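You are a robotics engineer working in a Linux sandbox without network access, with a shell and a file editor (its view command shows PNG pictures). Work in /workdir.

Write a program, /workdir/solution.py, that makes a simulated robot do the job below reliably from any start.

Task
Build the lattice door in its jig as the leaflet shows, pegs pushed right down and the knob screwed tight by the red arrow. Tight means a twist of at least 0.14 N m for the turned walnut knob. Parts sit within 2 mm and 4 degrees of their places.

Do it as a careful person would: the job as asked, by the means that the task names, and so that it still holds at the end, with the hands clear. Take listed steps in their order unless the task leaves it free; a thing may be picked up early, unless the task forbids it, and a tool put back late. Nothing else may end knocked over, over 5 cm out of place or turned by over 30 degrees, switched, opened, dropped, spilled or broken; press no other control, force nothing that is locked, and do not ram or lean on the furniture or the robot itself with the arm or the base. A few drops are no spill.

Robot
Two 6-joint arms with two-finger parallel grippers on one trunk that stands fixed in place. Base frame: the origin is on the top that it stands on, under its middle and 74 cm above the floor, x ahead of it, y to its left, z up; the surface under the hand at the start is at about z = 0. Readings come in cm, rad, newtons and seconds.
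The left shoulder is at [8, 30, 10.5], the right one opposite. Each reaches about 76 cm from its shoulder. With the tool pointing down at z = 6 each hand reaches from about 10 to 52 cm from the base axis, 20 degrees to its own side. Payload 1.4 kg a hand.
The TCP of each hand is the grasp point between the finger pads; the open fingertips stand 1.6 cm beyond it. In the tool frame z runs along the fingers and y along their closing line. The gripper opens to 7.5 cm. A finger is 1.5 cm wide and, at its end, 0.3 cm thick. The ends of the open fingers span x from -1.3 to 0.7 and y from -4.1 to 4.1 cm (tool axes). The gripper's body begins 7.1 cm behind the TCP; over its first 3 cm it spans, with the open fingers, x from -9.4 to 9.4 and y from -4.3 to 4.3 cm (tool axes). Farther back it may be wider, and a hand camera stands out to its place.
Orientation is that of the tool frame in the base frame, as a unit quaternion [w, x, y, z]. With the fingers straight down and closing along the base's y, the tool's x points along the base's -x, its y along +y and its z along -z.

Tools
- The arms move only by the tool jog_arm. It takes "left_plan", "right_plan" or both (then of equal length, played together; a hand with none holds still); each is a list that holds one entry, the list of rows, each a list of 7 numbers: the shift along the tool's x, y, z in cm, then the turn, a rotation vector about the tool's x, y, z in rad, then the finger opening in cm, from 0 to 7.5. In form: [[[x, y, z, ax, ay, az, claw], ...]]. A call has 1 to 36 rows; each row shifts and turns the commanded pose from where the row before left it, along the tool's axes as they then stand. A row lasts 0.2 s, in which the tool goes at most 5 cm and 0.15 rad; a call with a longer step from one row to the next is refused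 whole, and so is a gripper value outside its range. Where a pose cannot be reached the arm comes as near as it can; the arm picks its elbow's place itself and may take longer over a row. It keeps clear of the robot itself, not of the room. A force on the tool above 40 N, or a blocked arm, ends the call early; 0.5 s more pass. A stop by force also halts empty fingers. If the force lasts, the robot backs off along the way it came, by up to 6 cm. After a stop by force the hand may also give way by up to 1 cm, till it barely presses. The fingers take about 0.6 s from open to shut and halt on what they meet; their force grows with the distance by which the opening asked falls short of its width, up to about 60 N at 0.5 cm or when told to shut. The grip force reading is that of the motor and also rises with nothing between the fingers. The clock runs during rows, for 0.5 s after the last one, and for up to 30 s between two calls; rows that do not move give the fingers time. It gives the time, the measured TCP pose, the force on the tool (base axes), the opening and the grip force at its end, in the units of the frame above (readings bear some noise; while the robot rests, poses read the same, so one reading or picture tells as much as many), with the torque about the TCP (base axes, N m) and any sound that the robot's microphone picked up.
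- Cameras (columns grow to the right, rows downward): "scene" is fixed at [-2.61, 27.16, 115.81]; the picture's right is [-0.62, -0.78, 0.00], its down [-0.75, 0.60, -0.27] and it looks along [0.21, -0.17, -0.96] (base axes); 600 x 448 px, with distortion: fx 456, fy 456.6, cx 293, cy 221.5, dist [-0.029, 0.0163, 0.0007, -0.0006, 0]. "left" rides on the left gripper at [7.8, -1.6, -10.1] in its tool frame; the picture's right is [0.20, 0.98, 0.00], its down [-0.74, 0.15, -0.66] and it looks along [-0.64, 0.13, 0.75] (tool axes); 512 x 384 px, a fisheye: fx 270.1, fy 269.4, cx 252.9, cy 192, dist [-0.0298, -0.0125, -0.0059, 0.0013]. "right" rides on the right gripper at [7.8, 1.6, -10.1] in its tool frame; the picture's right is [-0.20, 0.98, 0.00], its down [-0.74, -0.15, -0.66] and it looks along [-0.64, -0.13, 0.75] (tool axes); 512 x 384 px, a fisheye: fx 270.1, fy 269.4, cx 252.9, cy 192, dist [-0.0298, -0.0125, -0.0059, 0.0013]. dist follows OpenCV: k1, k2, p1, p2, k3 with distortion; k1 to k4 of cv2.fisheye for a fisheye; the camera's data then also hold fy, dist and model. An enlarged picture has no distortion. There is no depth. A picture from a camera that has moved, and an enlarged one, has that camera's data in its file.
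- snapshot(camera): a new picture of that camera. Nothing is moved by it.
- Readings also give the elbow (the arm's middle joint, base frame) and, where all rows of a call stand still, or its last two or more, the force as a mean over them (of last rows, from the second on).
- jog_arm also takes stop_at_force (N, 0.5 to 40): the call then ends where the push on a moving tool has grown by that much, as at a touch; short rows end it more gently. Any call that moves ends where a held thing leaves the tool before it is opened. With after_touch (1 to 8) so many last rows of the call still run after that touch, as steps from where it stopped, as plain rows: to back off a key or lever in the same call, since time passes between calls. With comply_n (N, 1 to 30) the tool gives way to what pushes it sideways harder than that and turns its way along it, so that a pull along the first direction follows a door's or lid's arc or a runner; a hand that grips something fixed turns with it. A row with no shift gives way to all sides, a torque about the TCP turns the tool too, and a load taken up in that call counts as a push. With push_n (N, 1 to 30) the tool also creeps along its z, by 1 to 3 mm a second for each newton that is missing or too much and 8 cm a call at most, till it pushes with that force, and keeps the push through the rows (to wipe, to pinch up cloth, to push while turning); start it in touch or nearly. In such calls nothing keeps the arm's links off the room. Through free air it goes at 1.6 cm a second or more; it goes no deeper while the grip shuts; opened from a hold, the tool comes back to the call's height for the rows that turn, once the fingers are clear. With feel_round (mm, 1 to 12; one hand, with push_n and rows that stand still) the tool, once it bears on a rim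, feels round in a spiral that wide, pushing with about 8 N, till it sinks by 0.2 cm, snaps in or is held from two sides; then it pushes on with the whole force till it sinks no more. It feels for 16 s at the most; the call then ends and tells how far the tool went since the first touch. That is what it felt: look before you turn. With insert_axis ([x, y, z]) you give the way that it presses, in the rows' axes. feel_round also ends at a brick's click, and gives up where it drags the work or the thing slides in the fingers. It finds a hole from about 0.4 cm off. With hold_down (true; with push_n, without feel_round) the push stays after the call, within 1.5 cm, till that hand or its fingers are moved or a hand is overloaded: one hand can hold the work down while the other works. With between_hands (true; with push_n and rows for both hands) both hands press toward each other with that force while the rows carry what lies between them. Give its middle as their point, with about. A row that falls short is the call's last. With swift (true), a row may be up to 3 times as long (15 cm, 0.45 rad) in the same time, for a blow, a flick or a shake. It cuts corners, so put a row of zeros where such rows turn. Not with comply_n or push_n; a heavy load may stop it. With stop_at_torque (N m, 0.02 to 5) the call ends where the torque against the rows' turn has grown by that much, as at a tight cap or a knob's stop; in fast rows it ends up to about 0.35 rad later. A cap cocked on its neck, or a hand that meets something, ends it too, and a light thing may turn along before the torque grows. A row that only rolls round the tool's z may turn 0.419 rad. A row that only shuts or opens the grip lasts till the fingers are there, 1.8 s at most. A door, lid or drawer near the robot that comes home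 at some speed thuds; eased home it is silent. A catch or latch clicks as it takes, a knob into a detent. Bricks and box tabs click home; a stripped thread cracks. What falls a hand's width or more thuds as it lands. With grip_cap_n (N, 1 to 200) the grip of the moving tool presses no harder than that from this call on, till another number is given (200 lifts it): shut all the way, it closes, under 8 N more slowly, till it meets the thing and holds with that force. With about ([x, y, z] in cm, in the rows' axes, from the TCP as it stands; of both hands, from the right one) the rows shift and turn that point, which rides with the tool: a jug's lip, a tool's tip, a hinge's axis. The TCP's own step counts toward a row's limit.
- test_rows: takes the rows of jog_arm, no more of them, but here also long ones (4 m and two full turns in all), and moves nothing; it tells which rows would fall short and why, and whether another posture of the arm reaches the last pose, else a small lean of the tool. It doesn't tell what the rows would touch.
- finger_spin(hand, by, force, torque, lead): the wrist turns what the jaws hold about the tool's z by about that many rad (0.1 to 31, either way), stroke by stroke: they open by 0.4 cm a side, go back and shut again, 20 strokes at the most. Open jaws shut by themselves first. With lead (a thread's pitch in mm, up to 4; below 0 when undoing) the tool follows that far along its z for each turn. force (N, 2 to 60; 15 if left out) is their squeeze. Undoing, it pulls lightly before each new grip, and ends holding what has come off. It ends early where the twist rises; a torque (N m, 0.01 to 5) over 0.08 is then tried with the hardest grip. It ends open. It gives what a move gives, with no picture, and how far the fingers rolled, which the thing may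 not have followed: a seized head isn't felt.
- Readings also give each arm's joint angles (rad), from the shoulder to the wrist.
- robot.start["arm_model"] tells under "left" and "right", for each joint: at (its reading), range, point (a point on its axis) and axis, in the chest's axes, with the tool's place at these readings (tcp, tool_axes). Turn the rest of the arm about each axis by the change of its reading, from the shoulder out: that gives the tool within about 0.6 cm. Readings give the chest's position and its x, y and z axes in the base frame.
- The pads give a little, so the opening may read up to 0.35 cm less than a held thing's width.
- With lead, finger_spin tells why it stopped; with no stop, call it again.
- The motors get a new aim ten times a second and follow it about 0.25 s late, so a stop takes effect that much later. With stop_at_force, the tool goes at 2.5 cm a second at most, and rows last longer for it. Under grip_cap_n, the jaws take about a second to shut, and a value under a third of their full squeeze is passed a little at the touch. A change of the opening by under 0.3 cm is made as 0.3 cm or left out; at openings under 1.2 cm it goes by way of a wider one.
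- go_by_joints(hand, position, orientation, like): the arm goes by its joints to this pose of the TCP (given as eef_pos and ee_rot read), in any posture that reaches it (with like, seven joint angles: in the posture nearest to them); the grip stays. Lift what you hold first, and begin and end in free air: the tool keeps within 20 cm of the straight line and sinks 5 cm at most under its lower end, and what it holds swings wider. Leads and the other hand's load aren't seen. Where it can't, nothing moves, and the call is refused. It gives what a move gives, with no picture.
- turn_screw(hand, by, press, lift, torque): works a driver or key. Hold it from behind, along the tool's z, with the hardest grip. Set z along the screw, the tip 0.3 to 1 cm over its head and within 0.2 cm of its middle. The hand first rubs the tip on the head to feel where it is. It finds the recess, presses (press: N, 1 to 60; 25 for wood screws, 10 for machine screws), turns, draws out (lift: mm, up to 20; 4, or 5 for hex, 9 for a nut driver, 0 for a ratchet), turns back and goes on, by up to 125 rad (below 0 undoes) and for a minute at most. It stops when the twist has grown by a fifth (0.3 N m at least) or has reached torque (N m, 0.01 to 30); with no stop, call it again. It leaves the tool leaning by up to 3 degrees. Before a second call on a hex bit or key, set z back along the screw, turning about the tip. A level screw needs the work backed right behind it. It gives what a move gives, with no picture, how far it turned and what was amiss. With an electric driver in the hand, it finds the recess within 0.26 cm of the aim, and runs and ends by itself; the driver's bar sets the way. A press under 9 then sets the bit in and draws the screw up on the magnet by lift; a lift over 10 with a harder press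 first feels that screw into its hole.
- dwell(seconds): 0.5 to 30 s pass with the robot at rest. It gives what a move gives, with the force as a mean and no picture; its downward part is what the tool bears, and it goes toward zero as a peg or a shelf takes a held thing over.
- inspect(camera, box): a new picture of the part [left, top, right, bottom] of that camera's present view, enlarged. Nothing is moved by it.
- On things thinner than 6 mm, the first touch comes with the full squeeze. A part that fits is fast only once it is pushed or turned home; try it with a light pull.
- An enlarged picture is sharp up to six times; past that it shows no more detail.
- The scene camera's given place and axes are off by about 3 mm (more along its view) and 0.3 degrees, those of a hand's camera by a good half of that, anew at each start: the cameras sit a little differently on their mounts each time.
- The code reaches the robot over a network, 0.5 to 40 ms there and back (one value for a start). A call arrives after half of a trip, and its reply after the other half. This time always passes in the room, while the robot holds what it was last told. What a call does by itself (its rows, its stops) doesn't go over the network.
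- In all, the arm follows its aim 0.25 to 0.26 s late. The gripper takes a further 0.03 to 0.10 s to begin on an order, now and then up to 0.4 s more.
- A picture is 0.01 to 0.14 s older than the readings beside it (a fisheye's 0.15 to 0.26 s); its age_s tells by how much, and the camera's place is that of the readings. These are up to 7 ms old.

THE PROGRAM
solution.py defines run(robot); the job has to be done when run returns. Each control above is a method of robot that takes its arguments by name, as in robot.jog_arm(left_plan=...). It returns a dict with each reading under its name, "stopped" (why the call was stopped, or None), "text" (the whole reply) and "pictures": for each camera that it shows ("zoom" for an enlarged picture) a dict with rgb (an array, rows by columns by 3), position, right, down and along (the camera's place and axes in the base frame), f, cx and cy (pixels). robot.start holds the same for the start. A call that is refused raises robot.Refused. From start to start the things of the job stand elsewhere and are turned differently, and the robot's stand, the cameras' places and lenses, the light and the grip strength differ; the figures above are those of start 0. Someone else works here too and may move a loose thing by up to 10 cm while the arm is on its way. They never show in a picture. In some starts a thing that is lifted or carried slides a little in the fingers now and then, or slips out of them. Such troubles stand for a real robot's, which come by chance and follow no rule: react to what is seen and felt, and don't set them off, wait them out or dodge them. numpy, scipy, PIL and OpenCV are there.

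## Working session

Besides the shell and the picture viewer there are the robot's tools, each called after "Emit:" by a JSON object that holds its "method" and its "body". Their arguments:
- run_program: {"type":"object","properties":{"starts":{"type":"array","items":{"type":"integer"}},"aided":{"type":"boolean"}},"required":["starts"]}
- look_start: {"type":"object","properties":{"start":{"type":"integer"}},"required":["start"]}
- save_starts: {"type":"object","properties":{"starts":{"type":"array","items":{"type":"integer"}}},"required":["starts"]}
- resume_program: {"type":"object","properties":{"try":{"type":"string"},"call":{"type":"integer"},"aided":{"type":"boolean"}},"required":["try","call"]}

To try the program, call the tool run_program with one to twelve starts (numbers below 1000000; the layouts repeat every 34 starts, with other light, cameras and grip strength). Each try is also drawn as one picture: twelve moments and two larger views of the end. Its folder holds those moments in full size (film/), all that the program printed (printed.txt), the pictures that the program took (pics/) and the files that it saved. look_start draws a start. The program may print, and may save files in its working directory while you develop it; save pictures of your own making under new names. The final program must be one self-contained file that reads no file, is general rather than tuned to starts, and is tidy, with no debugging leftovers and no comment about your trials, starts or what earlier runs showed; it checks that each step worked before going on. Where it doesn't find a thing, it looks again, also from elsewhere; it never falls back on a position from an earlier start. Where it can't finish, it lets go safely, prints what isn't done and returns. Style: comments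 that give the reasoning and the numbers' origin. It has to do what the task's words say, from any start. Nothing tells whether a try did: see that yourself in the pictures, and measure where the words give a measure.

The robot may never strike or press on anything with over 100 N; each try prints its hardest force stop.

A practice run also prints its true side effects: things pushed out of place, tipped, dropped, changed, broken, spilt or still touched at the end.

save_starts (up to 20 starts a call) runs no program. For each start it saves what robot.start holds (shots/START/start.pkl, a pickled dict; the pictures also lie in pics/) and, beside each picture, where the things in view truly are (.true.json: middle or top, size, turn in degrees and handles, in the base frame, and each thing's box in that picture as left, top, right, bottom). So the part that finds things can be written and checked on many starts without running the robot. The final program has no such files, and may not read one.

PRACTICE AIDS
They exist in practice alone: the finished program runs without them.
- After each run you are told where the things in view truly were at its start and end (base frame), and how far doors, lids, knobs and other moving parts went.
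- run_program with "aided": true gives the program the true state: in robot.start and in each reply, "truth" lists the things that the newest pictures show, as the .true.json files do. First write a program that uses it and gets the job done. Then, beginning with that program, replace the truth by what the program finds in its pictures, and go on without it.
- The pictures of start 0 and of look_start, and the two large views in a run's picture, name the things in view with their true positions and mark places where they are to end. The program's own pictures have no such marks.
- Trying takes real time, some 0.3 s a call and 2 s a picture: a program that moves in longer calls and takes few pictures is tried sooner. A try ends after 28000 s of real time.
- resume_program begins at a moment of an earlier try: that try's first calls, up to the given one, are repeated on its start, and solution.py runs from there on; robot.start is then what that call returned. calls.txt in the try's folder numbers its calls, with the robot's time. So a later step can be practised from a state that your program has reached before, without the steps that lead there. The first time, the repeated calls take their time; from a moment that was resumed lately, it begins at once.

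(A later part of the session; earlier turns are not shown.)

```bash
cd /workdir; cat parts/00_head.py parts/10_shapes.py parts/15_things.py
```

```text
"""Build the lattice door in its jig.

The arms' readings are degrees off and the joints of the door have about half a millimetre of play, so the
work is guided by sight: models of the jig and of the parts are fitted to the edges in enlarged pictures.
The jig tells where a hand truly is, the fit of a held part tells how it sits in the fingers, and the hand
is moved till the part stands over its place. Lengths are in cm, angles in rad; a pose is a 4 x 4 matrix.
"""
import collections
import itertools
import math

import cv2
import numpy as np
from scipy.linalg import block_diag
from scipy.spatial import ConvexHull
from scipy.spatial.distance import cdist
from scipy.spatial.transform import Rotation

# ---------------------------------------------------------------------------------------------- geometry

X, Y, Z = np.eye(3)


def unit(v):
    return v / (np.linalg.norm(v, axis=-1, keepdims=True) + 1e-12)


def rot(vector):
    return cv2.Rodrigues(np.asarray(vector, float))[0]


def rotvec(matrix):
    return Rotation.from_matrix(matrix).as_rotvec()


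def swung(a, b):
    """The shortest turn from one direction to another."""
    return rot(unit(np.cross(a, b)) * math.atan2(np.linalg.norm(np.cross(a, b)), a @ b))


def pose(place=(0, 0, 0), axes=None):
    result = np.eye(4)
    result[:3, 3] = place
    if axes is not None:
        result[:3, :3] = axes
    return result


def turned(vector):
    return pose(axes=rot(vector))


def inv(a):
    return pose(-a[:3, :3].T @ a[:3, 3], a[:3, :3].T)


def apply(a, points):
    return np.asarray(points, float) @ a[:3, :3].T + a[:3, 3]


def shifted(a, by):
    return pose(by) @ a


def twist(six):
    """A small motion, given as three shifts and three turns, as a pose."""
    return pose(six[:3], rot(six[3:]))


def untwist(a):
    return np.concatenate([a[:3, 3], rotvec(a[:3, :3])])


def spread(frame, deviations):
    """The covariance of a twist that has these standard deviations in a frame, as seen outside that frame."""
    axes = frame[:3, :3]
    carry = np.block([[axes, np.cross(frame[:3, 3], axes.T).T], [0 * axes, axes]]) * deviations
    return carry @ carry.T


def blend(a, b, share):
    """The pose that lies this share of the straight way from a to b."""
    axes = a[:3, :3] @ rot(share * rotvec(a[:3, :3].T @ b[:3, :3]))
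    return pose(a[:3, 3] + share * (b[:3, 3] - a[:3, 3]), axes)


def gap(a, b):
    """The distance and the angle between two poses."""
    cosine = (np.sum(a[:3, :3] * b[:3, :3]) - 1) / 2
    return float(np.linalg.norm(a[:3, 3] - b[:3, 3])), math.acos(min(1.0, max(-1.0, cosine)))


def line(start, end, step):
    """Poses along the straight way, at most a step (and 0.04 rad for each cm of it) apart."""
    distance, angle = gap(start, end)
    count = max(1, math.ceil(max(distance / step, angle / min(0.13, 0.04 * step + 0.01))))
    return [blend(start, end, (k + 1) / count) for k in range(count)]


def heading(vector):
    return math.atan2(vector[1], vector[0])


def wrap(angle):
    return (angle + math.pi) % (2 * math.pi) - math.pi


# ------------------------------------------------------------------------------------------------ shapes

MAT, BLACK, BLUE, PLY, BEECH, CHERRY, WALNUT, MAPLE, WHITE, BRASS, OTHER = range(11)


class Block:
    """A convex piece of one material: its corners, its faces' planes and its edges."""

    def __init__(self, corners, material):
        hull = ConvexHull(corners)
        self.corners, self.material = hull.points[hull.vertices], material
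        self.planes = hull.equations[np.unique(np.round(hull.equations, 5) + 0.0, axis=0, return_index=True)[1]]
        self.edges = []
        for i, (triangle, beside) in enumerate(zip(hull.simplices, hull.neighbors)):
            for k, j in enumerate(beside):
                one, other = hull.equations[i, :3], hull.equations[j, :3]
                if j > i and one @ other < 0.99999:
                    self.edges.append((*hull.points[np.delete(triangle, k)], one, other))

    def depth(self, points):
        """How far points lie inside (negative outside)."""
        return -(points @ self.planes[:, :3].T + self.planes[:, 3]).max(axis=-1)


def box(xs, ys, zs, material):
    return Block(list(itertools.product(xs, ys, zs)), material)


def lathe(profile, material, at=(0, 0)):
    """A round piece about an upright axis, from (radius, height) pairs."""
    angles = np.arange(24) * math.pi / 12
    return Block([(at[0] + r * math.cos(a), at[1] + r * math.sin(a), z) for r, z in profile for a in angles], material)


def ring(x, y, z, radius):
    angles = np.arange(13) * math.pi / 6
    radius *= 1.025  # the middles of the twelve chords then lie on the circle
    return [(x + radius * math.cos(a), y + radius * math.sin(a), z) for a in angles]


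class Shape:
    """A rigid union of blocks, with sample points along the edges that show and along marks on top faces."""

    def __init__(self, blocks, marks=(), spacing=0.3):
        self.blocks = blocks
        corners = np.vstack([b.corners for b in blocks])
        self.low, self.high = corners.min(axis=0), corners.max(axis=0)
        self.radius = np.linalg.norm(corners, axis=1).max()
        most = max(len(b.planes) for b in blocks)
        self.planes = np.array([np.resize(b.planes, (most, 4)) for b in blocks])
        lines = [(*edge, b.material) for b in blocks for edge in b.edges]
        lines += [(np.array(a), np.array(b), Z, Z, OTHER) for mark in marks for a, b in zip(mark, mark[1:])]
        rows = []
        for a, b, one, other, material in lines:
            length = np.linalg.norm(b - a)
            count = max(math.ceil(length / spacing), 2 if length > 0.35 else 1)
            for share in (np.arange(count) + 0.5) / count:
                rows.append([*(a + share * (b - a)), *(b - a) / count, *one, *other, material])
        rows = np.array(rows)
        points, one, other = rows[:, :3], rows[:, 6:9], rows[:, 9:12]
        # An edge that lies within the union, or on a face that runs on into the next block, does not show.
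        covered = [self.depth(points + 0.01 * (a - 0.5 * b)) > 0 for a, b in ((one, other), (other, one))]
        hollow = self.depth(points + 0.01 * (one + other)) > 0
        mark = rows[:, 12] == OTHER
        keep = mark | ~(covered[0] | covered[1]) | (hollow & (covered[0] != covered[1]))
        self.rows, self.hollow = rows[keep], (hollow | mark)[keep]
        self.hollow_face = np.where(covered[0][:, None], other, one)[keep]
        self.smooth = (np.sum(one * other, axis=1) > 0.5)[keep] & ~self.hollow

    def depth(self, points):
        return -(points @ self.planes[..., :3].transpose(0, 2, 1) + self.planes[:, None, :, 3]).max(axis=2).min(axis=0)

    def hides(self, eye, points, margin):
        """Which points (in the shape's frame) lie behind the shape, grown by a margin, as seen from eye."""
        rays = points - eye
        with np.errstate(divide="ignore", invalid="ignore"):
            a, b = (self.low - margin - eye) / rays, (self.high + margin - eye) / rays
            hidden = np.maximum(np.minimum(a, b).max(axis=1), 0) < np.minimum(np.maximum(a, b).min(axis=1), 1)
            if hidden.any():
                slope = self.planes[..., :3] @ rays[hidden].T
                cross = (margin - self.planes[..., 3] - self.planes[..., :3] @ eye)[..., None] / slope
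                enter, leave = np.where(slope < 0, cross, 0).max(axis=1), np.where(slope >= 0, cross, 1).min(axis=1)
                hidden[hidden] = (np.maximum(enter, 0) < np.minimum(leave, 1)).any(axis=0)
        return hidden


# ------------------------------------------------------------------------------- the jig and the parts
# All sizes were measured in enlarged pictures of the things themselves.

BOARD = 1.2  # the jig's board, on which the door lies
STOP_X, STOP_Y = 9.935, 12.435  # inner faces of the jig's corner stops
ARROW = [(-10.3, 0, BOARD), (-12.11, 1.21, BOARD), (-12.11, -1.21, BOARD), (-10.3, 0, BOARD)]
CORNERS = list(itertools.product((-1, 1), repeat=2))
STUD = np.array([0, -0.2, 1.2])  # the middle of the knob's stud, which stands a little outward on its stile


def jig_shape():
    blocks = [box((-12.5, 12.5), (-15, 15), (0, BOARD), PLY),
              box((-6.936, 6.936), (-9.44, 9.44), (BOARD, BOARD + 0.39), BLUE)]
    for a, b in CORNERS:
        for xs, ys in (((-3.99, 0.856), (0, 0.856)), ((0, 0.856), (-3.99, 0))):
            blocks.append(box(a * np.add(STOP_X, xs), b * np.add(STOP_Y, ys), (BOARD, BOARD + 0.54), BEECH))
    return Shape(blocks, [ARROW] + [ring(a * 11.41, b * 13.92, BOARD, 0.4) for a, b in CORNERS], spacing=0.53)


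def teeth(half_length, notches, width):
    """The stretches of a part's length that are left between its notches."""
    ends = [-half_length] + [x + side * width / 2 for x in notches for side in (-1, 1)] + [half_length]
    return list(zip(ends[::2], ends[1::2]))


def member_shape(half_length, lap_side, notches, studded=False, d=(2.635, 1.3, 0.8, 0.56, 0.6, 0.43, 1.3, 0.3, 0.4)):
    """A stile (its end laps below, lap_side -1) or a rail (laps above), with blind notches toward +y."""
    lap, half_width, half_height, notch, deep, hole, inset, stud, floor = d
    shoulder, back = half_length - lap, half_width - deep
    width, height = (-half_width, half_width), (-half_height, half_height)
    blocks = [box((-shoulder, shoulder), (-half_width, back), height, CHERRY),
              box((-shoulder, shoulder), (back, half_width), (-half_height, -floor), CHERRY)]
    blocks += [box(xs, (back, half_width), (-floor, half_height), CHERRY) for xs in teeth(shoulder, notches, notch)]
    blocks += [box((end * shoulder, end * half_length), width, (0, lap_side * half_height), CHERRY) for end in (-1, 1)]
    if studded:
        blocks.append(lathe([(stud, half_height), (stud, 1.5), (stud - 0.1, 1.6)], BRASS, STUD))
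    top = max(0, lap_side * half_height)
    return Shape(blocks, [ring(end * (half_length - inset), 0, top, hole) for end in (-1, 1)])


def bar_shape(half_length, notch_side, notches, d=(0.25, 0.6, 0.56, -0.02)):
    """A lattice bar, halved from above (notch_side 1) or from below (-1) where the other bars cross it."""
    half_width, half_height, notch, floor = d
    width = (-half_width, half_width)
    blocks = [box((-half_length, half_length), width, (notch_side * floor, -notch_side * half_height), MAPLE)]
    blocks += [box(xs, width, (notch_side * floor, notch_side * half_height), MAPLE)
               for xs in teeth(half_length, notches, notch)]
    return Shape(blocks)


def brace_shape(d=(3.15, 0.2, 0.6, 0.2)):
    """A corner brace, both ends pointed at a right angle."""
    half_length, half_width, half_height, point = d
    return Shape([Block([(a * (half_length - point * abs(b)), b * half_width, c * half_height)
                         for a, c in CORNERS for b in (-1, 0, 1)], WALNUT)], spacing=0.2)


def peg_shape(d=(0.4, 1.4, 0.1, 0.14)):
    radius, half, ease, rise = d
    return Shape([lathe([(radius - ease, -half), (radius, rise - half), (radius, half - rise), (radius - ease, half)],
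                        WALNUT)], spacing=0.15)


def knob_shape():
    return Shape([lathe([(0.91, -1.25), (0.91, -0.98), (0.7, -0.34)], WALNUT),
                  lathe([(0.7, -0.34), (1.4, 0.2), (1.4, 1.07), (1.28, 1.25)], WALNUT)], spacing=0.2)


def tray_shape(d=(11.16, 13.46, 0.9, -2.6, 10.52, 1.2, 1.92, 1.22, 6.6, 3.59, 6.8, 0.66, 0.58, 0.44)):
    """The parts board with its block for pegs and its low combs."""
    x, y, top, near, far, side, high, comb, long, inner, outer, slot, slit, hole = d
    blocks = [box((-x, x), (-y, y), (0, top), PLY), box((near, far), (-12 - side, -12 + side), (top, high), BEECH)]
    for rows, middle, spans in (((long,), 6, teeth(7.2, (-6, -3, 0, 3, 6), slot)),
                                ((inner, outer), -6.1, teeth(2.8, (-1.6, 1.6), slit))):
        blocks += [box((a * row - 0.5, a * row + 0.5), np.add(middle, ys), (top, comb), BEECH)
                   for row in rows for a in (-1, 1) for ys in spans]
    return Shape(blocks, [ring(at, -12, high, hole) for at in (-1, 2.3, 5.6, 8.9)], spacing=0.53)


JIG, TRAY = jig_shape(), tray_shape()

DOWN = np.diag([-1.0, 1, -1])  # the tool's axes with the fingers straight down
TIP_CORNERS = np.array([(0.7, 0, 1.6), (-0.45, 0, 1.6)])
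# The tool's pose in a part's frame, and the width between the pads. A grip that comes askew squares the part up
# as it shuts, and so turns into another grip (after).
Grip = collections.namedtuple("Grip", "cost tool width after", defaults=(None,))
LEANS = np.arange(-0.8, 0.61, 0.2)  # below 0 the camera goes down; beyond these, it or the palm meets the bench


def fingers_at(lean, x, floor, flip=0):
    """The tool pointing down but for a lean, its lowest tip corner at the floor and its pads' middle over x."""
    axes = rot(flip * math.pi * Z) @ DOWN @ rot(lean * Y)
    corners, pad = TIP_CORNERS @ axes.T, axes @ (0, 0, 1.1)
    return pose((x - pad[0], -pad[1], floor - corners[:, 2].min()), axes)


class Kind:
    """A kind of part: its shape, the poses in which it looks the same (twins), and the ways to hold it, each
    of which stands for its twins too. A long part lies along its x and a round one along its z; +z is up in
    the door."""

    def __init__(self, name, shape, half, turns=1, reversible=False):
        self.name, self.shape, self.half = name, shape, np.array(half)
        self.material, self.round = shape.blocks[0].material, turns > 2
        self.twins = np.array([turned(2 * math.pi * k / turns * Z) @ turned(end * math.pi * X)
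                               for k in range(turns) for end in range(1 + reversible)])
        faces, flips = range(2 if reversible else 4), range(3 - turns)
        # The ways in which it can lie along a heading. On its side, the knob's slim foot sinks by 0.33 rad.
        if self.round:
            rests = [turned(angle * Y) for angle in ((0, math.pi / 2) if reversible else (0, 1.24, -1.24, math.pi))]
        else:
            rests = [turned(flip * math.pi * Z) @ turned(face * math.pi / 2 * X) for flip in flips for face in faces]
        corners = np.vstack([block.corners for block in shape.blocks if block.material != BRASS])
        self.rests = [shifted(rest, -apply(rest, corners)[:, 2].min() * Z) for rest in rests]
        self.grips = sorted(self.round_grips() if self.round else self.long_grips(faces, flips), key=lambda grip: grip.cost)
        self.last_resorts = [] if self.round else list(self.awkward_grips(faces, flips))
        r = self.half.min()
        self.spheres = np.array([(*place, r) for place in itertools.product(
            *(np.linspace(r - h, h - r, math.ceil((h - r) / max(r, 0.4) / 0.7) + 1) for h in self.half))])

    def section(self, face):
        """With this face up: the turn that brings it there, the half width and height, and the height for the
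        fingertips, which stay 0.2 cm above the underside if they can."""
        width, height = self.half[1:][::-1 if face % 2 else 1]
        return turned(face * math.pi / 2 * X), width, height, max(0.2 - height, height - 1.05) if height > 0.3 else 0.03 - height

    def long_grips(self, faces, flips):
        """Across any face, anywhere short of the ends."""
        for face, flip, share, lean in itertools.product(faces, flips, np.linspace(-0.7, 0.7, 13 if self.half[0] > 5 else 7), LEANS):
            turn, width, _, floor = self.section(face)
            # The camera sees only what lies ahead of the fingers, so it is better to have a little more there.
            cost = 3 * abs(lean) + 3 * abs(share + 0.1 * (2 * flip - 1))
            yield Grip(cost, turn @ fingers_at(lean, share * self.half[0], floor, flip), 2 * width)

    def awkward_grips(self, faces, flips):
        """For a part that lies far off or close beside something, and only to bring it elsewhere: a bar by its very
        end, a brace from end to end, or any part with the hand canted about it, one fingertip near the ground."""
        for face, flip, lean in itertools.product(faces, flips, LEANS):
            turn, width, height, floor = self.section(face)
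            if self.half[0] < 3.5:
                for aside in (-0.2, 0, 0.2, 0.4):
                    tool = turned(math.pi / 2 * Z) @ fingers_at(lean, aside, floor)
                    yield Grip(3 + 3 * abs(lean) + abs(aside), turn @ tool, 2 * self.half[0] - 0.1)
            elif self.half[1] < 0.3:
                for x in (0.8 - self.half[0], self.half[0] - 0.8):
                    yield Grip(3 + 3 * abs(lean), turn @ fingers_at(lean, x, floor, flip), 2 * width)
            for share, cant in itertools.product((-0.7, -0.35, 0, 0.35, 0.7), (-0.6, -0.4, -0.2, 0.2, 0.4, 0.6)):
                askew = 2 * width * math.cos(cant) + 0.8 * abs(math.sin(cant))
                tips = max(floor, 0.03 - height + (askew / 2 + 0.9) * abs(math.sin(cant)))
                if tips < height - 0.4:
                    square = fingers_at(lean, share * self.half[0], 0, flip)
                    tool = pose((0, (height - tips) * math.tan(cant) / 2, tips), rot(cant * X)) @ square
                    cost = 3 + 3 * math.hypot(lean, 1.3 * cant) + abs(share)
                    yield Grip(cost, turn @ tool, askew, Grip(cost, turn @ shifted(square, tips * Z), 2 * width))

    def round_grips(self):
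        """By the upper end: from above, and from the side for a part that lies. Taken with a lean of 0.84 rad to
        one side, it stands when the hand leans by 0.73 rad to the other."""
        radius, height = self.half[1:]
        for lean in LEANS[1:]:
            yield Grip(3 * abs(lean), fingers_at(lean, 0, height - (0.9 if radius < 1 else 1.05)), 2 * radius)
        for flip, lean in itertools.product((0, 1), np.arange(-0.84, 0.6, 0.14)):
            tool = fingers_at(lean, 0.55 - height, max(0.03 - radius, -0.8), flip)
            yield Grip(1 + 3 * abs(lean), turned(math.pi / 2 * Y) @ tool, 2 * radius)

    def rest_of(self, where):
        """The rest that has the same side up as this pose."""
        return max(self.rests, key=lambda rest: ((rest @ self.twins)[:, 2, :3] @ where[2, :3]).max())

    def turns_left(self, where):
        """How many quarter turns a pose is from upright."""
        return round(math.acos(np.clip((where @ self.twins)[:, 2, 2].max(), -1, 1)) / (math.pi / 2))


STUDDED = Kind("studded stile", member_shape(12.35, -1, (-5, 0, 5), True), (12.35, 1.3, 0.8))
PLAIN = Kind("plain stile", member_shape(12.35, -1, (-5, 0, 5)), (12.35, 1.3, 0.8))
RAIL = Kind("rail", member_shape(9.85, 1, (-2.5, 2.5)), (9.85, 1.3, 0.8))
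LONG = Kind("long bar", bar_shape(10.3, 1, (-5, 0, 5)), (10.3, 0.25, 0.6), 2)
SHORT = Kind("short bar", bar_shape(7.8, -1, (-2.5, 2.5)), (7.8, 0.25, 0.6), 2)
BRACE = Kind("brace", brace_shape(), (3.15, 0.2, 0.6), 2, True)
PEG = Kind("peg", peg_shape(), (0.4, 0.4, 1.4), 24, True)
KNOB = Kind("knob", knob_shape(), (1.4, 1.4, 1.25), 24)
KINDS = [STUDDED, PLAIN, RAIL, LONG, SHORT, BRACE, PEG, KNOB]


class Slot:
    """A part's place in the jig's frame. Each guide (slot, x, y, axes) names an earlier part that it has to
    meet at that point, along those axes."""

    def __init__(self, kind, x, y, height, yaw=0.0, guides=()):
        self.kind, self.pose, self.guides = kind, pose((x, y, BOARD + height), rot(yaw * math.pi * Z)), guides


def leaflet():
    """The leaflet's steps, each a list of slots whose order is free. The red arrow lies toward -x."""
    stiles = {a: Slot(kind, a * 8.55, 0, 0.8, a / 2) for a, kind in ((-1, STUDDED), (1, PLAIN))}
    rails = {b: Slot(RAIL, 0, b * 11.05, 0.8, (b + 1) / 2, [(stiles[a], a * 8.55, b * 11.05, "xy") for a in stiles])
             for b in (-1, 1)}
    pegs = [Slot(PEG, a * 8.55, b * 11.05, 1.4, 0, [(rails[b], a * 8.55, b * 11.05, "xy")]) for a, b in CORNERS]
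    longs = {a: Slot(LONG, a * 2.5, 0, 1.0, 0.5, [(rails[b], a * 2.5, b * 10, "xy") for b in rails]) for a in (-1, 1)}
    shorts = {b: Slot(SHORT, 0, b * 5, 1.0, 0, [(stiles[a], a * 7.5, b * 5, "xy") for a in stiles]
                      + [(longs[a], a * 2.5, b * 5, "xy") for a in longs]) for b in (0, -1, 1)}
    braces = [Slot(BRACE, a * 5, b * 7.5, 1.0, -a * b / 4,
                   [(longs[a], a * 2.75, b * 9.75, "x"), (rails[b], a * 2.75, b * 9.75, "y"),
                    (stiles[a], a * 7.25, b * 5.25, "x"), (shorts[b], a * 7.25, b * 5.25, "y")]) for a, b in CORNERS]
    knob = Slot(KNOB, STUD[1] - 8.55, 0, 2.85, 0, [(stiles[-1], -8.55, 0, "xy")])
    return [[stiles[-1]], [stiles[1]], list(rails.values()), pegs, list(longs.values()), list(shorts.values()),
            braces, [knob]]


STEPS = leaflet()
```

```bash
cd /workdir; cat parts/30_arm.py
```

```text
# ---------------------------------------------------------------------------------------------- the arms

# Joint ranges and link lengths are those of robot.start["arm_model"], for an arm that stands straight up.
LOW = np.array([-2.58, -1.536, 0.035, -1.536, -1.536, -2.059])
HIGH = np.array([2.58, 2.059, 3.054, 1.536, 1.536, 2.059])
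UPPER_ARM, FOREARM, FOREARM_BEND, WRIST = 26.4, math.hypot(6, 24.5), math.atan2(6, 24.5), 7.4
HAND = np.array([4.4, 0, 16.63])
STIFFNESS = np.array([80, 80, 80, 10, 10, 10])  # N m for each rad that a joint is kept from its aim, as the readings show
FOLDED = np.array([0, -0.5, 2.05, 1.4, 0, 0])  # the hand drawn in, 16 cm above the bench


def forward(base, q):
    """The tool's pose at these joint angles, and the place and the axis of each joint."""
    out, side = np.array([math.cos(q[0]), math.sin(q[0]), 0]), np.array([-math.sin(q[0]), math.cos(q[0]), 0])
    pitches = np.array([q[1], q[1] + q[2] - FOREARM_BEND, q[1] + q[2] + q[3]])
    links = np.outer(np.sin(pitches), out) + np.outer(np.cos(pitches), Z)
    places = np.cumsum([base, 2 * out, UPPER_ARM * links[0], FOREARM * links[1], WRIST * links[2], 0 * Z], axis=0)
    front = math.cos(pitches[2]) * out - math.sin(pitches[2]) * Z
    axes = np.column_stack([front, side, links[2]]) @ rot(q[4] * X) @ rot(q[5] * Z)
    return pose(places[5] + axes @ HAND, axes), places, np.array([Z, side, side, side, front, axes[:, 2]])


def inverse(base, tool):
    """The joint angles for a pose of the tool, whatever their ranges; None beyond the links' reach."""
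    x, y, z = (tool[:3, 3] - tool[:3, :3] @ HAND - base).tolist()
    (ax, bx, cx), (ay, by, cy), (_, _, cz) = tool[:3, :3].tolist()
    turn = math.atan2(y, x)
    c, s = math.cos(turn), math.sin(turn)
    pitch = math.atan2(c * cx + s * cy, cz) % (2 * math.pi)
    r, z = math.hypot(x, y) - 2 - WRIST * math.sin(pitch), z - WRIST * math.cos(pitch)
    cosine = (r * r + z * z - UPPER_ARM ** 2 - FOREARM ** 2) / (2 * UPPER_ARM * FOREARM)
    if abs(cosine) > 1:
        return None
    bend = math.acos(cosine)
    shoulder = math.atan2(r, z) - math.atan2(FOREARM * math.sin(bend), UPPER_ARM + FOREARM * cosine)
    elbow = bend + FOREARM_BEND
    return np.array([turn, shoulder, elbow, pitch - shoulder - elbow, math.asin(min(1, max(-1, s * cx - c * cy))),
                     math.atan2(c * ay - s * ax, c * by - s * bx)])


def folded(q):
    return np.array([q[0], *FOLDED[1:5], q[5]])


def lifted(q, by):
    return q - by * np.eye(6)[1]


def slack(q):
    """How far joint angles are from the ends of their ranges, or the elbow from stretched (0.1 for each cm)."""
    if q is None:
        return -1.0
    return min((q - LOW).min(), (HIGH - q).min(), 5.16 * (math.cos(0.08) - math.cos((q[2] - FOREARM_BEND) / 2)))


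# Sections of a finger from its tip up: z, back x, front x, and its inner and outer y from the pad's plane.
FINGER = np.array([(1.6, -0.39, 0.7, 0, 0.29), (-1.0, -3.16, 0.66, 0.064, 0.77),
                   (-3.5, -5.8, 0.75, 0.15, 1.8), (-5.3, -9.6, 0.8, 0.3, 2.7), (-7.0, -9.6, 0.8, 0.3, 2.7)])


def finger_shape(side, pieces, spacing):
    return Shape([Block([(x, side * y, z) for z, *xs, inner, outer in FINGER[k:k + 2] for x in xs
                         for y in (inner, outer)], BLACK) for k in range(pieces)], spacing=spacing)


def finger_spheres():
    spheres = []
    for z in (1.45, 1.05, 0.55, -0.05, -0.8, -1.7, -2.8, -4.2, -6.0):
        back, front, inner, outer = (np.interp(-z, -FINGER[:, 0], FINGER[:, k]) for k in range(1, 5))
        r = (outer - inner) / 2
        count = math.ceil((front - back) / max(0.45, 1.8 * r))
        spheres += [(x, inner + r, z, r) for x in np.linspace(back + r, front - r, count)]
    return np.array(spheres)


FINGER_SPHERES = finger_spheres()
FINGER_TIPS = {side: finger_shape(side, 1, 0.2) for side in (1, -1)}
FINGERS = {side: finger_shape(side, 4, 50) for side in (1, -1)}
# The plate that carries the fingers, the motor behind it, and the camera on its stick, all with some room.
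PALM_SPHERES = np.array([(x, y, -7.5, 1.7) for x in np.linspace(-8.5, -0.4, 5) for y in np.linspace(-3.2, 3.2, 4)]
                        + [(-4.4, 0, z, 3.7) for z in (-10.5, -13.5, -16.5)] + [(-8.5, 0, -9.8, 2)]
                        + [(x, 0, -11.5, 1.7) for x in (0, 2, 4, 6)] + [(8.5, y, -10.8, 2.1) for y in (-1.7, 1.7)])
PALM = Shape([box((-9.8, 0.9), (-4.5, 4.5), (-8.7, -6.2), BLACK), box((-7.6, -1.2), (-3.2, 3.2), (-22, -8.7), BLACK)],
             spacing=50)


def link_spheres(places, axes):
    """Spheres along the upper arm, the forearm, which starts 6 cm above the elbow, and the wrist with its motor."""
    _, shoulder, elbow, wrist, hand, _ = places
    knee = elbow + 6 * unit(rot((FOREARM_BEND - math.pi / 2) * axes[1]) @ (wrist - elbow))
    centres = [np.linspace(shoulder, elbow, 6)[3:], np.linspace(knee, wrist, 7), hand, hand - 5.5 * axes[4]]
    return np.column_stack([np.vstack(centres), [5.5, 5.5, 6] + [5] * 7 + [4.5, 4.2]])


# What makes the true pose differ from the readings, with standard deviations: offsets of the six joints,
# their sag under the hand's weight, their backlash, a shift of the base, a twist of the tool on its wrist,
# and a last twist for what all these miss, which holds only nearby. The sag is always downward.
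ERRORS = np.array([0.04, 0.012, 0.015, 0.035, 0.03, 0.04] + [0.005] * 6 + [0.0008] * 6 + [2, 2, 0.7]
                  + [0.1] * 3 + [0.003] * 3 + [0.09] * 3 + [0.004] * 3)
LAG = np.array([0.5, 0.5, 0.8, 0.02, 0.02, 0.02])  # the most by which friction keeps the tool from its aim
SAG = np.array([0] * 7 + [-0.004, -0.004, -0.005, -0.003] + [0] * 22)


class Trouble(Exception):
    """A step did not work out; the job looks again and tries anew."""


def reading_pose(reply, name):
    return pose(reply[name + "_eef_pos"], Rotation.from_quat(np.roll(reply[name + "_ee_rot"], -1)).as_matrix())


def camera_pose(picture):
    axes = np.column_stack([picture["right"], picture["down"], picture["along"]])
    return pose(picture["position"], Rotation.from_matrix(axes).as_matrix())


def carried(where, spheres):
    return np.column_stack([apply(where, spheres[:, :3]), spheres[:, 3]])


def raised(tool, by):
    """The tool drawn back along its pads, as steeply as can be."""
    return shifted(tool, by * unit(Z - tool[2, 1] * tool[:3, 1]))


def hand_spheres(opening):
    finger = FINGER_SPHERES + [0, opening / 2, 0, 0]
    return np.vstack([finger, finger * [1, -1, 1, 1], PALM_SPHERES])


class Arm:
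    """One arm: what it was told, what it reads, and a Kalman filter's belief of where it truly is.
    While it holds a part, load is the part's kind and hold its pose in the tool's frame."""

    def __init__(self, robot, name):
        self.robot, self.name, self.side = robot, name, 1 if name == "left" else -1
        self.base = np.array([6, 30 * self.side, 10.5])
        self.errors, self.covariance = SAG.copy(), np.diag(ERRORS ** 2)
        self.read = self.aim = reading_pose(robot.start, name)
        self.q, self.flank, self.lag = inverse(self.base, self.read), np.zeros(6), np.zeros(6)
        self.opening = self.width = min(robot.start[name + "_width"], 7.5)
        self.lens = robot.start["pictures"][name]
        self.mount = self.given_mount = inv(self.read) @ camera_pose(self.lens)
        self.palette, self.reply = Palette(), robot.start
        self.load = self.hold = None
        self.astray = False  # whether its aim may differ from the robot's
        self.verdicts, self.refusals = {}, []  # what test_rows said of postures near the robot's body

    # ---- where the arm truly is

    def model(self, q):
        """The tool's true pose at these readings, and how its twist depends on the errors."""
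        tool, places, axes = forward(self.base, q)
        levers = np.cross(axes, apply(tool, (-4, 0, -9)) - places)[:, 2] / [30, 30, 30, 10, 10, 10]
        bends = np.hstack([np.eye(6), np.diag(levers), np.diag(self.flank)])
        joints, base, fixed, local = np.split(self.errors, [18, 21, 27])
        tool, places, axes = forward(self.base + base, q + bends @ joints)
        tool = tool @ twist(fixed + local)
        back = np.kron(np.eye(2), tool[:3, :3].T)
        moves = back @ np.hstack([np.cross(axes, tool[:3, 3] - places), axes]).T
        return tool, np.hstack([moves @ bends, back[:, :3], np.eye(6), np.eye(6)])

    @property
    def tool(self):
        return self.model(self.q)[0]

    @property
    def foot(self):
        return self.base + self.errors[18:21]

    def reach(self, goal, spare=0.06):
        """Roughly the readings for a true pose, if the joints have that much to spare there; else None."""
        q = inverse(self.foot, goal)
        return None if q is None or slack(q - self.errors[:6]) < spare else q - self.errors[:6]

    def aim_for(self, goal):
        """The reading at which the tool is truly at the goal, or as near as a joint at its limit allows."""
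        q = self.reach(goal, -0.05)
        for _ in range(2):
            if slack(q) > -0.05:
                q = inverse(self.base, forward(self.base, q)[0] @ inv(self.model(q)[0]) @ goal)
        if slack(q) <= -0.05:
            raise Trouble(f"the {self.name} hand cannot reach its goal")
        return forward(self.base, np.clip(q, LOW + 0.005, HIGH - 0.005))[0]

    def note(self, read):
        """Take in a new reading; the local error fades with the way that the tool has gone."""
        distance, angle = gap(read, self.read)
        keep = np.ones(len(ERRORS))
        keep[-6:] = math.exp(-(distance + 20 * angle) / 12)
        self.errors = self.errors * keep
        self.covariance = self.covariance * np.outer(keep, keep) + np.diag(ERRORS ** 2 * (1 - keep ** 2))
        q = inverse(self.base, read)
        if q is not None:
            self.flank = np.clip(self.flank + (q - self.q) / 0.003, -1, 1)
            self.q = q
        self.read = read

    def correct(self, motion, noise):
        """Correct the belief by the motion that takes known things to where they seem to be. noise is the
        covariance of that motion in the tool's frame. Returns what is left of the motion."""
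        tool, slope = self.model(self.q)
        gain = self.covariance @ slope.T @ np.linalg.inv(slope @ self.covariance @ slope.T + noise)
        self.errors = self.errors + gain @ untwist(inv(tool) @ inv(motion) @ tool)
        self.covariance = self.covariance - gain @ slope @ self.covariance
        self.covariance = (self.covariance + self.covariance.T) / 2
        return self.tool @ inv(tool) @ motion

    def locate(self, views, bodies, others=(), unsure=0):
        """Correct the belief from views, all taken here, of bodies whose places are known, or known but for
        the covariance unsure (in the tool's frame). The fit's motion is what is left for the bodies."""
        tool, slope = self.model(self.q)
        prior = slope @ self.covariance @ slope.T + unsure
        fit = match(views, bodies, tool, 2 * prior + np.diag([0.05] * 3 + [0.002] * 3) ** 2, others)
        if not fit.sound:
            return None
        fit.motion = self.correct(fit.motion, unsure + fit.covariance + np.diag([0.003] * 3 + [0.0002] * 3) ** 2)
        for view in views:
            view.camera, view.blockers[:3] = self.tool @ self.mount, self.bodies()
        return fit

    def spheres(self, q, opening=None, loaded=True):
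        """Spheres that fill the arm and its load at these readings."""
        tool, places, axes = forward(self.foot, q + self.errors[:6])
        spheres = [carried(tool, hand_spheres(self.width if opening is None else opening)), link_spheres(places, axes)]
        if loaded and self.load:
            spheres.append(carried(tool @ self.hold, self.load.spheres))
        return np.vstack(spheres)

    def trunk(self, q):
        """Spheres along the base and the upper arm, as they block the arm's own view."""
        places = forward(self.foot, q + self.errors[:6])[1]
        centres = np.vstack([self.foot - np.outer((8.5, 5.5, 2.5), Z), np.linspace(places[1], places[2], 8)])
        return np.column_stack([centres, [4.2] * 3 + [5, 5] + [4.4] * 5 + [6]])

    def bodies(self):
        """The hand as it blocks a view."""
        tool = self.tool
        return [(FINGERS[side], tool @ pose(side * self.width / 2 * Y), 0.12) for side in (1, -1)] + [(PALM, tool, 0.5)]

    # ---- moving

    def took(self, reply):
        """Take in a call's reply. Where the call ended early or fell short, the aim is about where the tool is."""
        self.reply, self.width = reply, reply[self.name + "_width"]
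        self.note(reading_pose(reply, self.name))
        if reply["stopped"]: log("  STOP", self.name, reply["stopped"][:200])  #DBG
        if "out of reach" in reply["text"]: log("  SHORT", self.name, self.q, reply["text"].split("out of reach")[1].splitlines()[0][34:160])  #DBG
        if reply["stopped"] or "out of reach" in reply["text"]:
            self.aim, self.astray = self.read, True
        if "robot's body" in reply["text"]:
            self.refusals.append(self.q)
        return reply

    def check(self, reply):
        if self.took(reply)["stopped"]:
            raise Trouble(f"the {self.name} arm was stopped: {reply['stopped']}")
        if self.load and self.width < 0.15:
            raise Trouble(f"the {self.load.name} has slipped out")

    def play(self, aims=(), opening=None, rest=1, **options):
        """Send one row for each aim, and then rows that stand still."""
        self.opening = float(np.clip(self.opening if opening is None else opening, 0, 7.5))
        aims = list(aims)
        aims += [aims[-1] if aims else self.aim] * rest
        for first in range(0, len(aims), 36):
            some = aims[first:first + 36]
            rows = [untwist(inv(a) @ b).tolist() + [self.opening] for a, b in zip([self.aim] + some, some)]
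            reply = self.robot.jog_arm(**{self.name + "_plan": [rows]}, **options)
            self.aim = some[-1]
            self.check(reply)

    def move(self, goal, step=1.0):
        """Take the tool to a true pose along a straight line, a step (cm) in each row."""
        self.play(line(self.aim, self.aim_for(goal), step))

    def rise(self, by):
        """Draw the tool out; at the end of its reach, nearer to the base as well, or else by the shoulder."""
        goal, inward = raised(self.tool, by), unit((self.foot - self.tool[:3, 3]) * [1, 1, 0])
        ways = (shifted(goal, k * inward) for k in sorted(np.arange(-6, 6.1, 0.5), key=abs))
        way = next((way for way in ways if self.reach(way, 0.02) is not None), None)
        self.move(self.model(lifted(self.q, by / 30))[0] if way is None else way)

    def glide(self, goals, pushes=None, **options):
        """Go through true poses, a row for each, with the aim ahead of the tool by the lag of the joints. Each
        may have a push (a point of the tool, a force), for which the joints are wound up like springs."""
        aims = [pose(aim[:3, 3] + self.lag[:3], rot(self.lag[3:]) @ aim[:3, :3]) for aim in map(self.aim_for, goals)]
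        for k, (point, force) in enumerate(pushes or ()):
            q = inverse(self.base, aims[k])
            if q is not None:
                _, places, axes = forward(self.base, q)
                torques = np.cross(axes, apply(aims[k], point) - places) @ force / 100
                aims[k] = forward(self.base, q + torques / STIFFNESS)[0]
        self.play(line(self.aim, aims[0], 0.6) + aims[1:], **options)

    def steer(self, goal, gain=0.6):
        """Go to a true pose nearby, and learn a share of the lag. The joints stick and slip by a millimetre, so
        to make up for all of each miss would only scatter the tool more."""
        self.glide([goal])
        lag = np.append(self.aim[:3, 3] - self.read[:3, 3], rotvec(self.aim[:3, :3] @ self.read[:3, :3].T))
        self.lag += gain * (np.clip(lag, -LAG, LAG) - self.lag)

    def settle(self, goal, within, tries):
        for _ in range(tries):
            if np.abs(untwist(inv(self.tool) @ goal) * [1, 1, 1, 8, 8, 8]).max() > within:
                self.steer(goal)

    def objection(self, postures, opening):
        """What the robot, which keeps its own distance from itself, has against going through these postures."""
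        ways = [np.linspace(a, b, 1 + 36 // (len(postures) - 1))[1:] for a, b in zip(postures, postures[1:])]
        aims = [forward(self.base, q)[0] for q in np.vstack(ways)]
        rows = [untwist(inv(a) @ b).tolist() + [opening] for a, b in zip([self.aim] + aims, aims)]
        try:
            text = self.robot.test_rows(**{self.name + "_plan": [rows]})["text"]
        except self.robot.Refused as refusal:
            return str(refusal)
        return text if "short" in text else ""

    def allowed(self, q):
        """Whether the robot lets the hand come so near to its body, and 1 cm nearer. It never minds beyond 22 cm
        from the axis of the arm's base or of the pole between the arms."""
        tool, key = forward(self.base, q)[0], tuple(np.round(q / 0.02))
        ways = np.vstack([(axis - apply(tool, [(0, 0, 0), (-4.4, 0, -10)])) * [1, 1, 0] for axis in (self.base, -2 * X)])
        way = min(ways, key=np.linalg.norm)
        if any(np.abs(q - refused).max() < 0.1 for refused in self.refusals):
            return False
        if key not in self.verdicts and np.linalg.norm(way) < 22:
            nearer = inverse(self.base, shifted(tool, unit(way)))
            postures = [self.q, folded(q), lifted(q, 0.15), q] + [nearer] * bool(slack(nearer) > 0)
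            self.verdicts[key] = "body" not in self.objection(postures, 5.0)
        return self.verdicts.get(key, True)

    def swing(self, postures, opening=None):
        """Go through these joint angles at up to 4 cm or 0.135 rad in a row, easing in and out."""
        fine = np.vstack([np.linspace(a, b, 12)[:-1] for a, b in zip(postures, postures[1:])] + [postures[-1]])
        tools = [forward(self.base, q)[0] for q in fine]
        steps = [np.max(np.divide(gap(a, b), (4, 0.135))) for a, b in zip(tools, tools[1:])]
        way = np.cumsum([0] + steps) + 1e-9 * np.arange(len(fine))
        speeds = np.minimum(1, 0.35 * np.arange(1, math.ceil(way[-1]) + 3))
        marks = np.cumsum(speeds * speeds[::-1])
        marks *= way[-1] / marks[-1]
        self.lag = np.zeros(6)
        self.play((forward(self.base, [np.interp(mark, way, q) for q in fine.T])[0] for mark in marks), opening)
        # Rows are relative, so each one that ends early shifts the robot's aim from ours for good. A move by
        # joints to the same pose, being absolute, puts that right. Friction alone leaves up to 0.6 cm and 0.015 rad.
        if self.astray or max(np.divide(gap(tools[-1], self.read), (0.7, 0.018))) > 1:
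            log("  SYNC", self.name, self.astray, deg(untwist(inv(tools[-1]) @ self.read)))  #DBG
            reply = self.robot.go_by_joints(
                hand=self.name, position=tools[-1][:3, 3].tolist(), like=np.insert(postures[-1], 2, 0).tolist(),
                orientation=np.roll(Rotation.from_matrix(tools[-1][:3, :3]).as_quat(), 1).tolist())
            self.aim, self.astray = tools[-1], False
            self.check(reply)

    # ---- seeing

    def look(self, points=None):
        """An enlarged picture that takes in these points, as far as the lens allows, or else a wide one."""
        flat = np.array([[-0.95, -1.55], [0.95, 0.35]])
        if points is not None:
            local = apply(inv(self.tool @ self.mount), points)
            flat = np.clip(local[:, :2] / np.maximum(local[:, 2:], 1), [-1.1, -1.7], [1.1, 0.6])
        middle = np.maximum((flat.min(axis=0) + flat.max(axis=0)) / 2, -0.82)
        half = max(np.abs(flat - middle).max(), 0.14)
        # The enlargement is a square about the box, so a flat box gives its middle and its width.
        ends = middle + [[-half, 0], [half, 0]]
        radius = np.linalg.norm(ends, axis=1, keepdims=True)
        bent = np.polyval([*self.lens["dist"][::-1], 1], np.arctan(radius) ** 2) * np.arctan(radius)
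        pixels = ends / (radius + 1e-9) * bent * self.lens["f"] + [self.lens["cx"], self.lens["cy"]]
        height, width = self.lens["rgb"].shape[:2]
        (left, right), row = np.clip(pixels[:, 0], 0, width), float(np.clip(pixels[:, 1].mean(), 0, height - 2))
        picture = self.robot.inspect(camera=self.name, box=[float(left), row, float(right), row + 2])["pictures"]["zoom"]
        self.note(camera_pose(picture) @ inv(self.given_mount))
        return View(picture, self.tool @ self.mount, self.palette, self.bodies())

    def find_mount(self):
        """Learn how the camera sits on the hand from the outlines of the open fingertips."""
        view = self.look(apply(self.tool, [(0, side * 5.2, z) for side in (1, -1) for z in (-1, 2)]))
        tool, view.blockers = self.tool, []
        tips = [(FINGER_TIPS[side], tool @ pose(side * self.width / 2 * Y)) for side in (1, -1)]
        fit = match([view], tips, tool, [0.2] * 3 + [0.003] * 3)
        dump("mount", view, fit)  #DBG
        if fit.score > 0.12:
            self.mount = inv(tool) @ inv(fit.motion) @ tool @ self.mount
        log(self.name, "mount %.2f" % fit.score, deg(untwist(self.mount @ inv(self.given_mount))))  #DBG
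        return fit.score > 0.12
```

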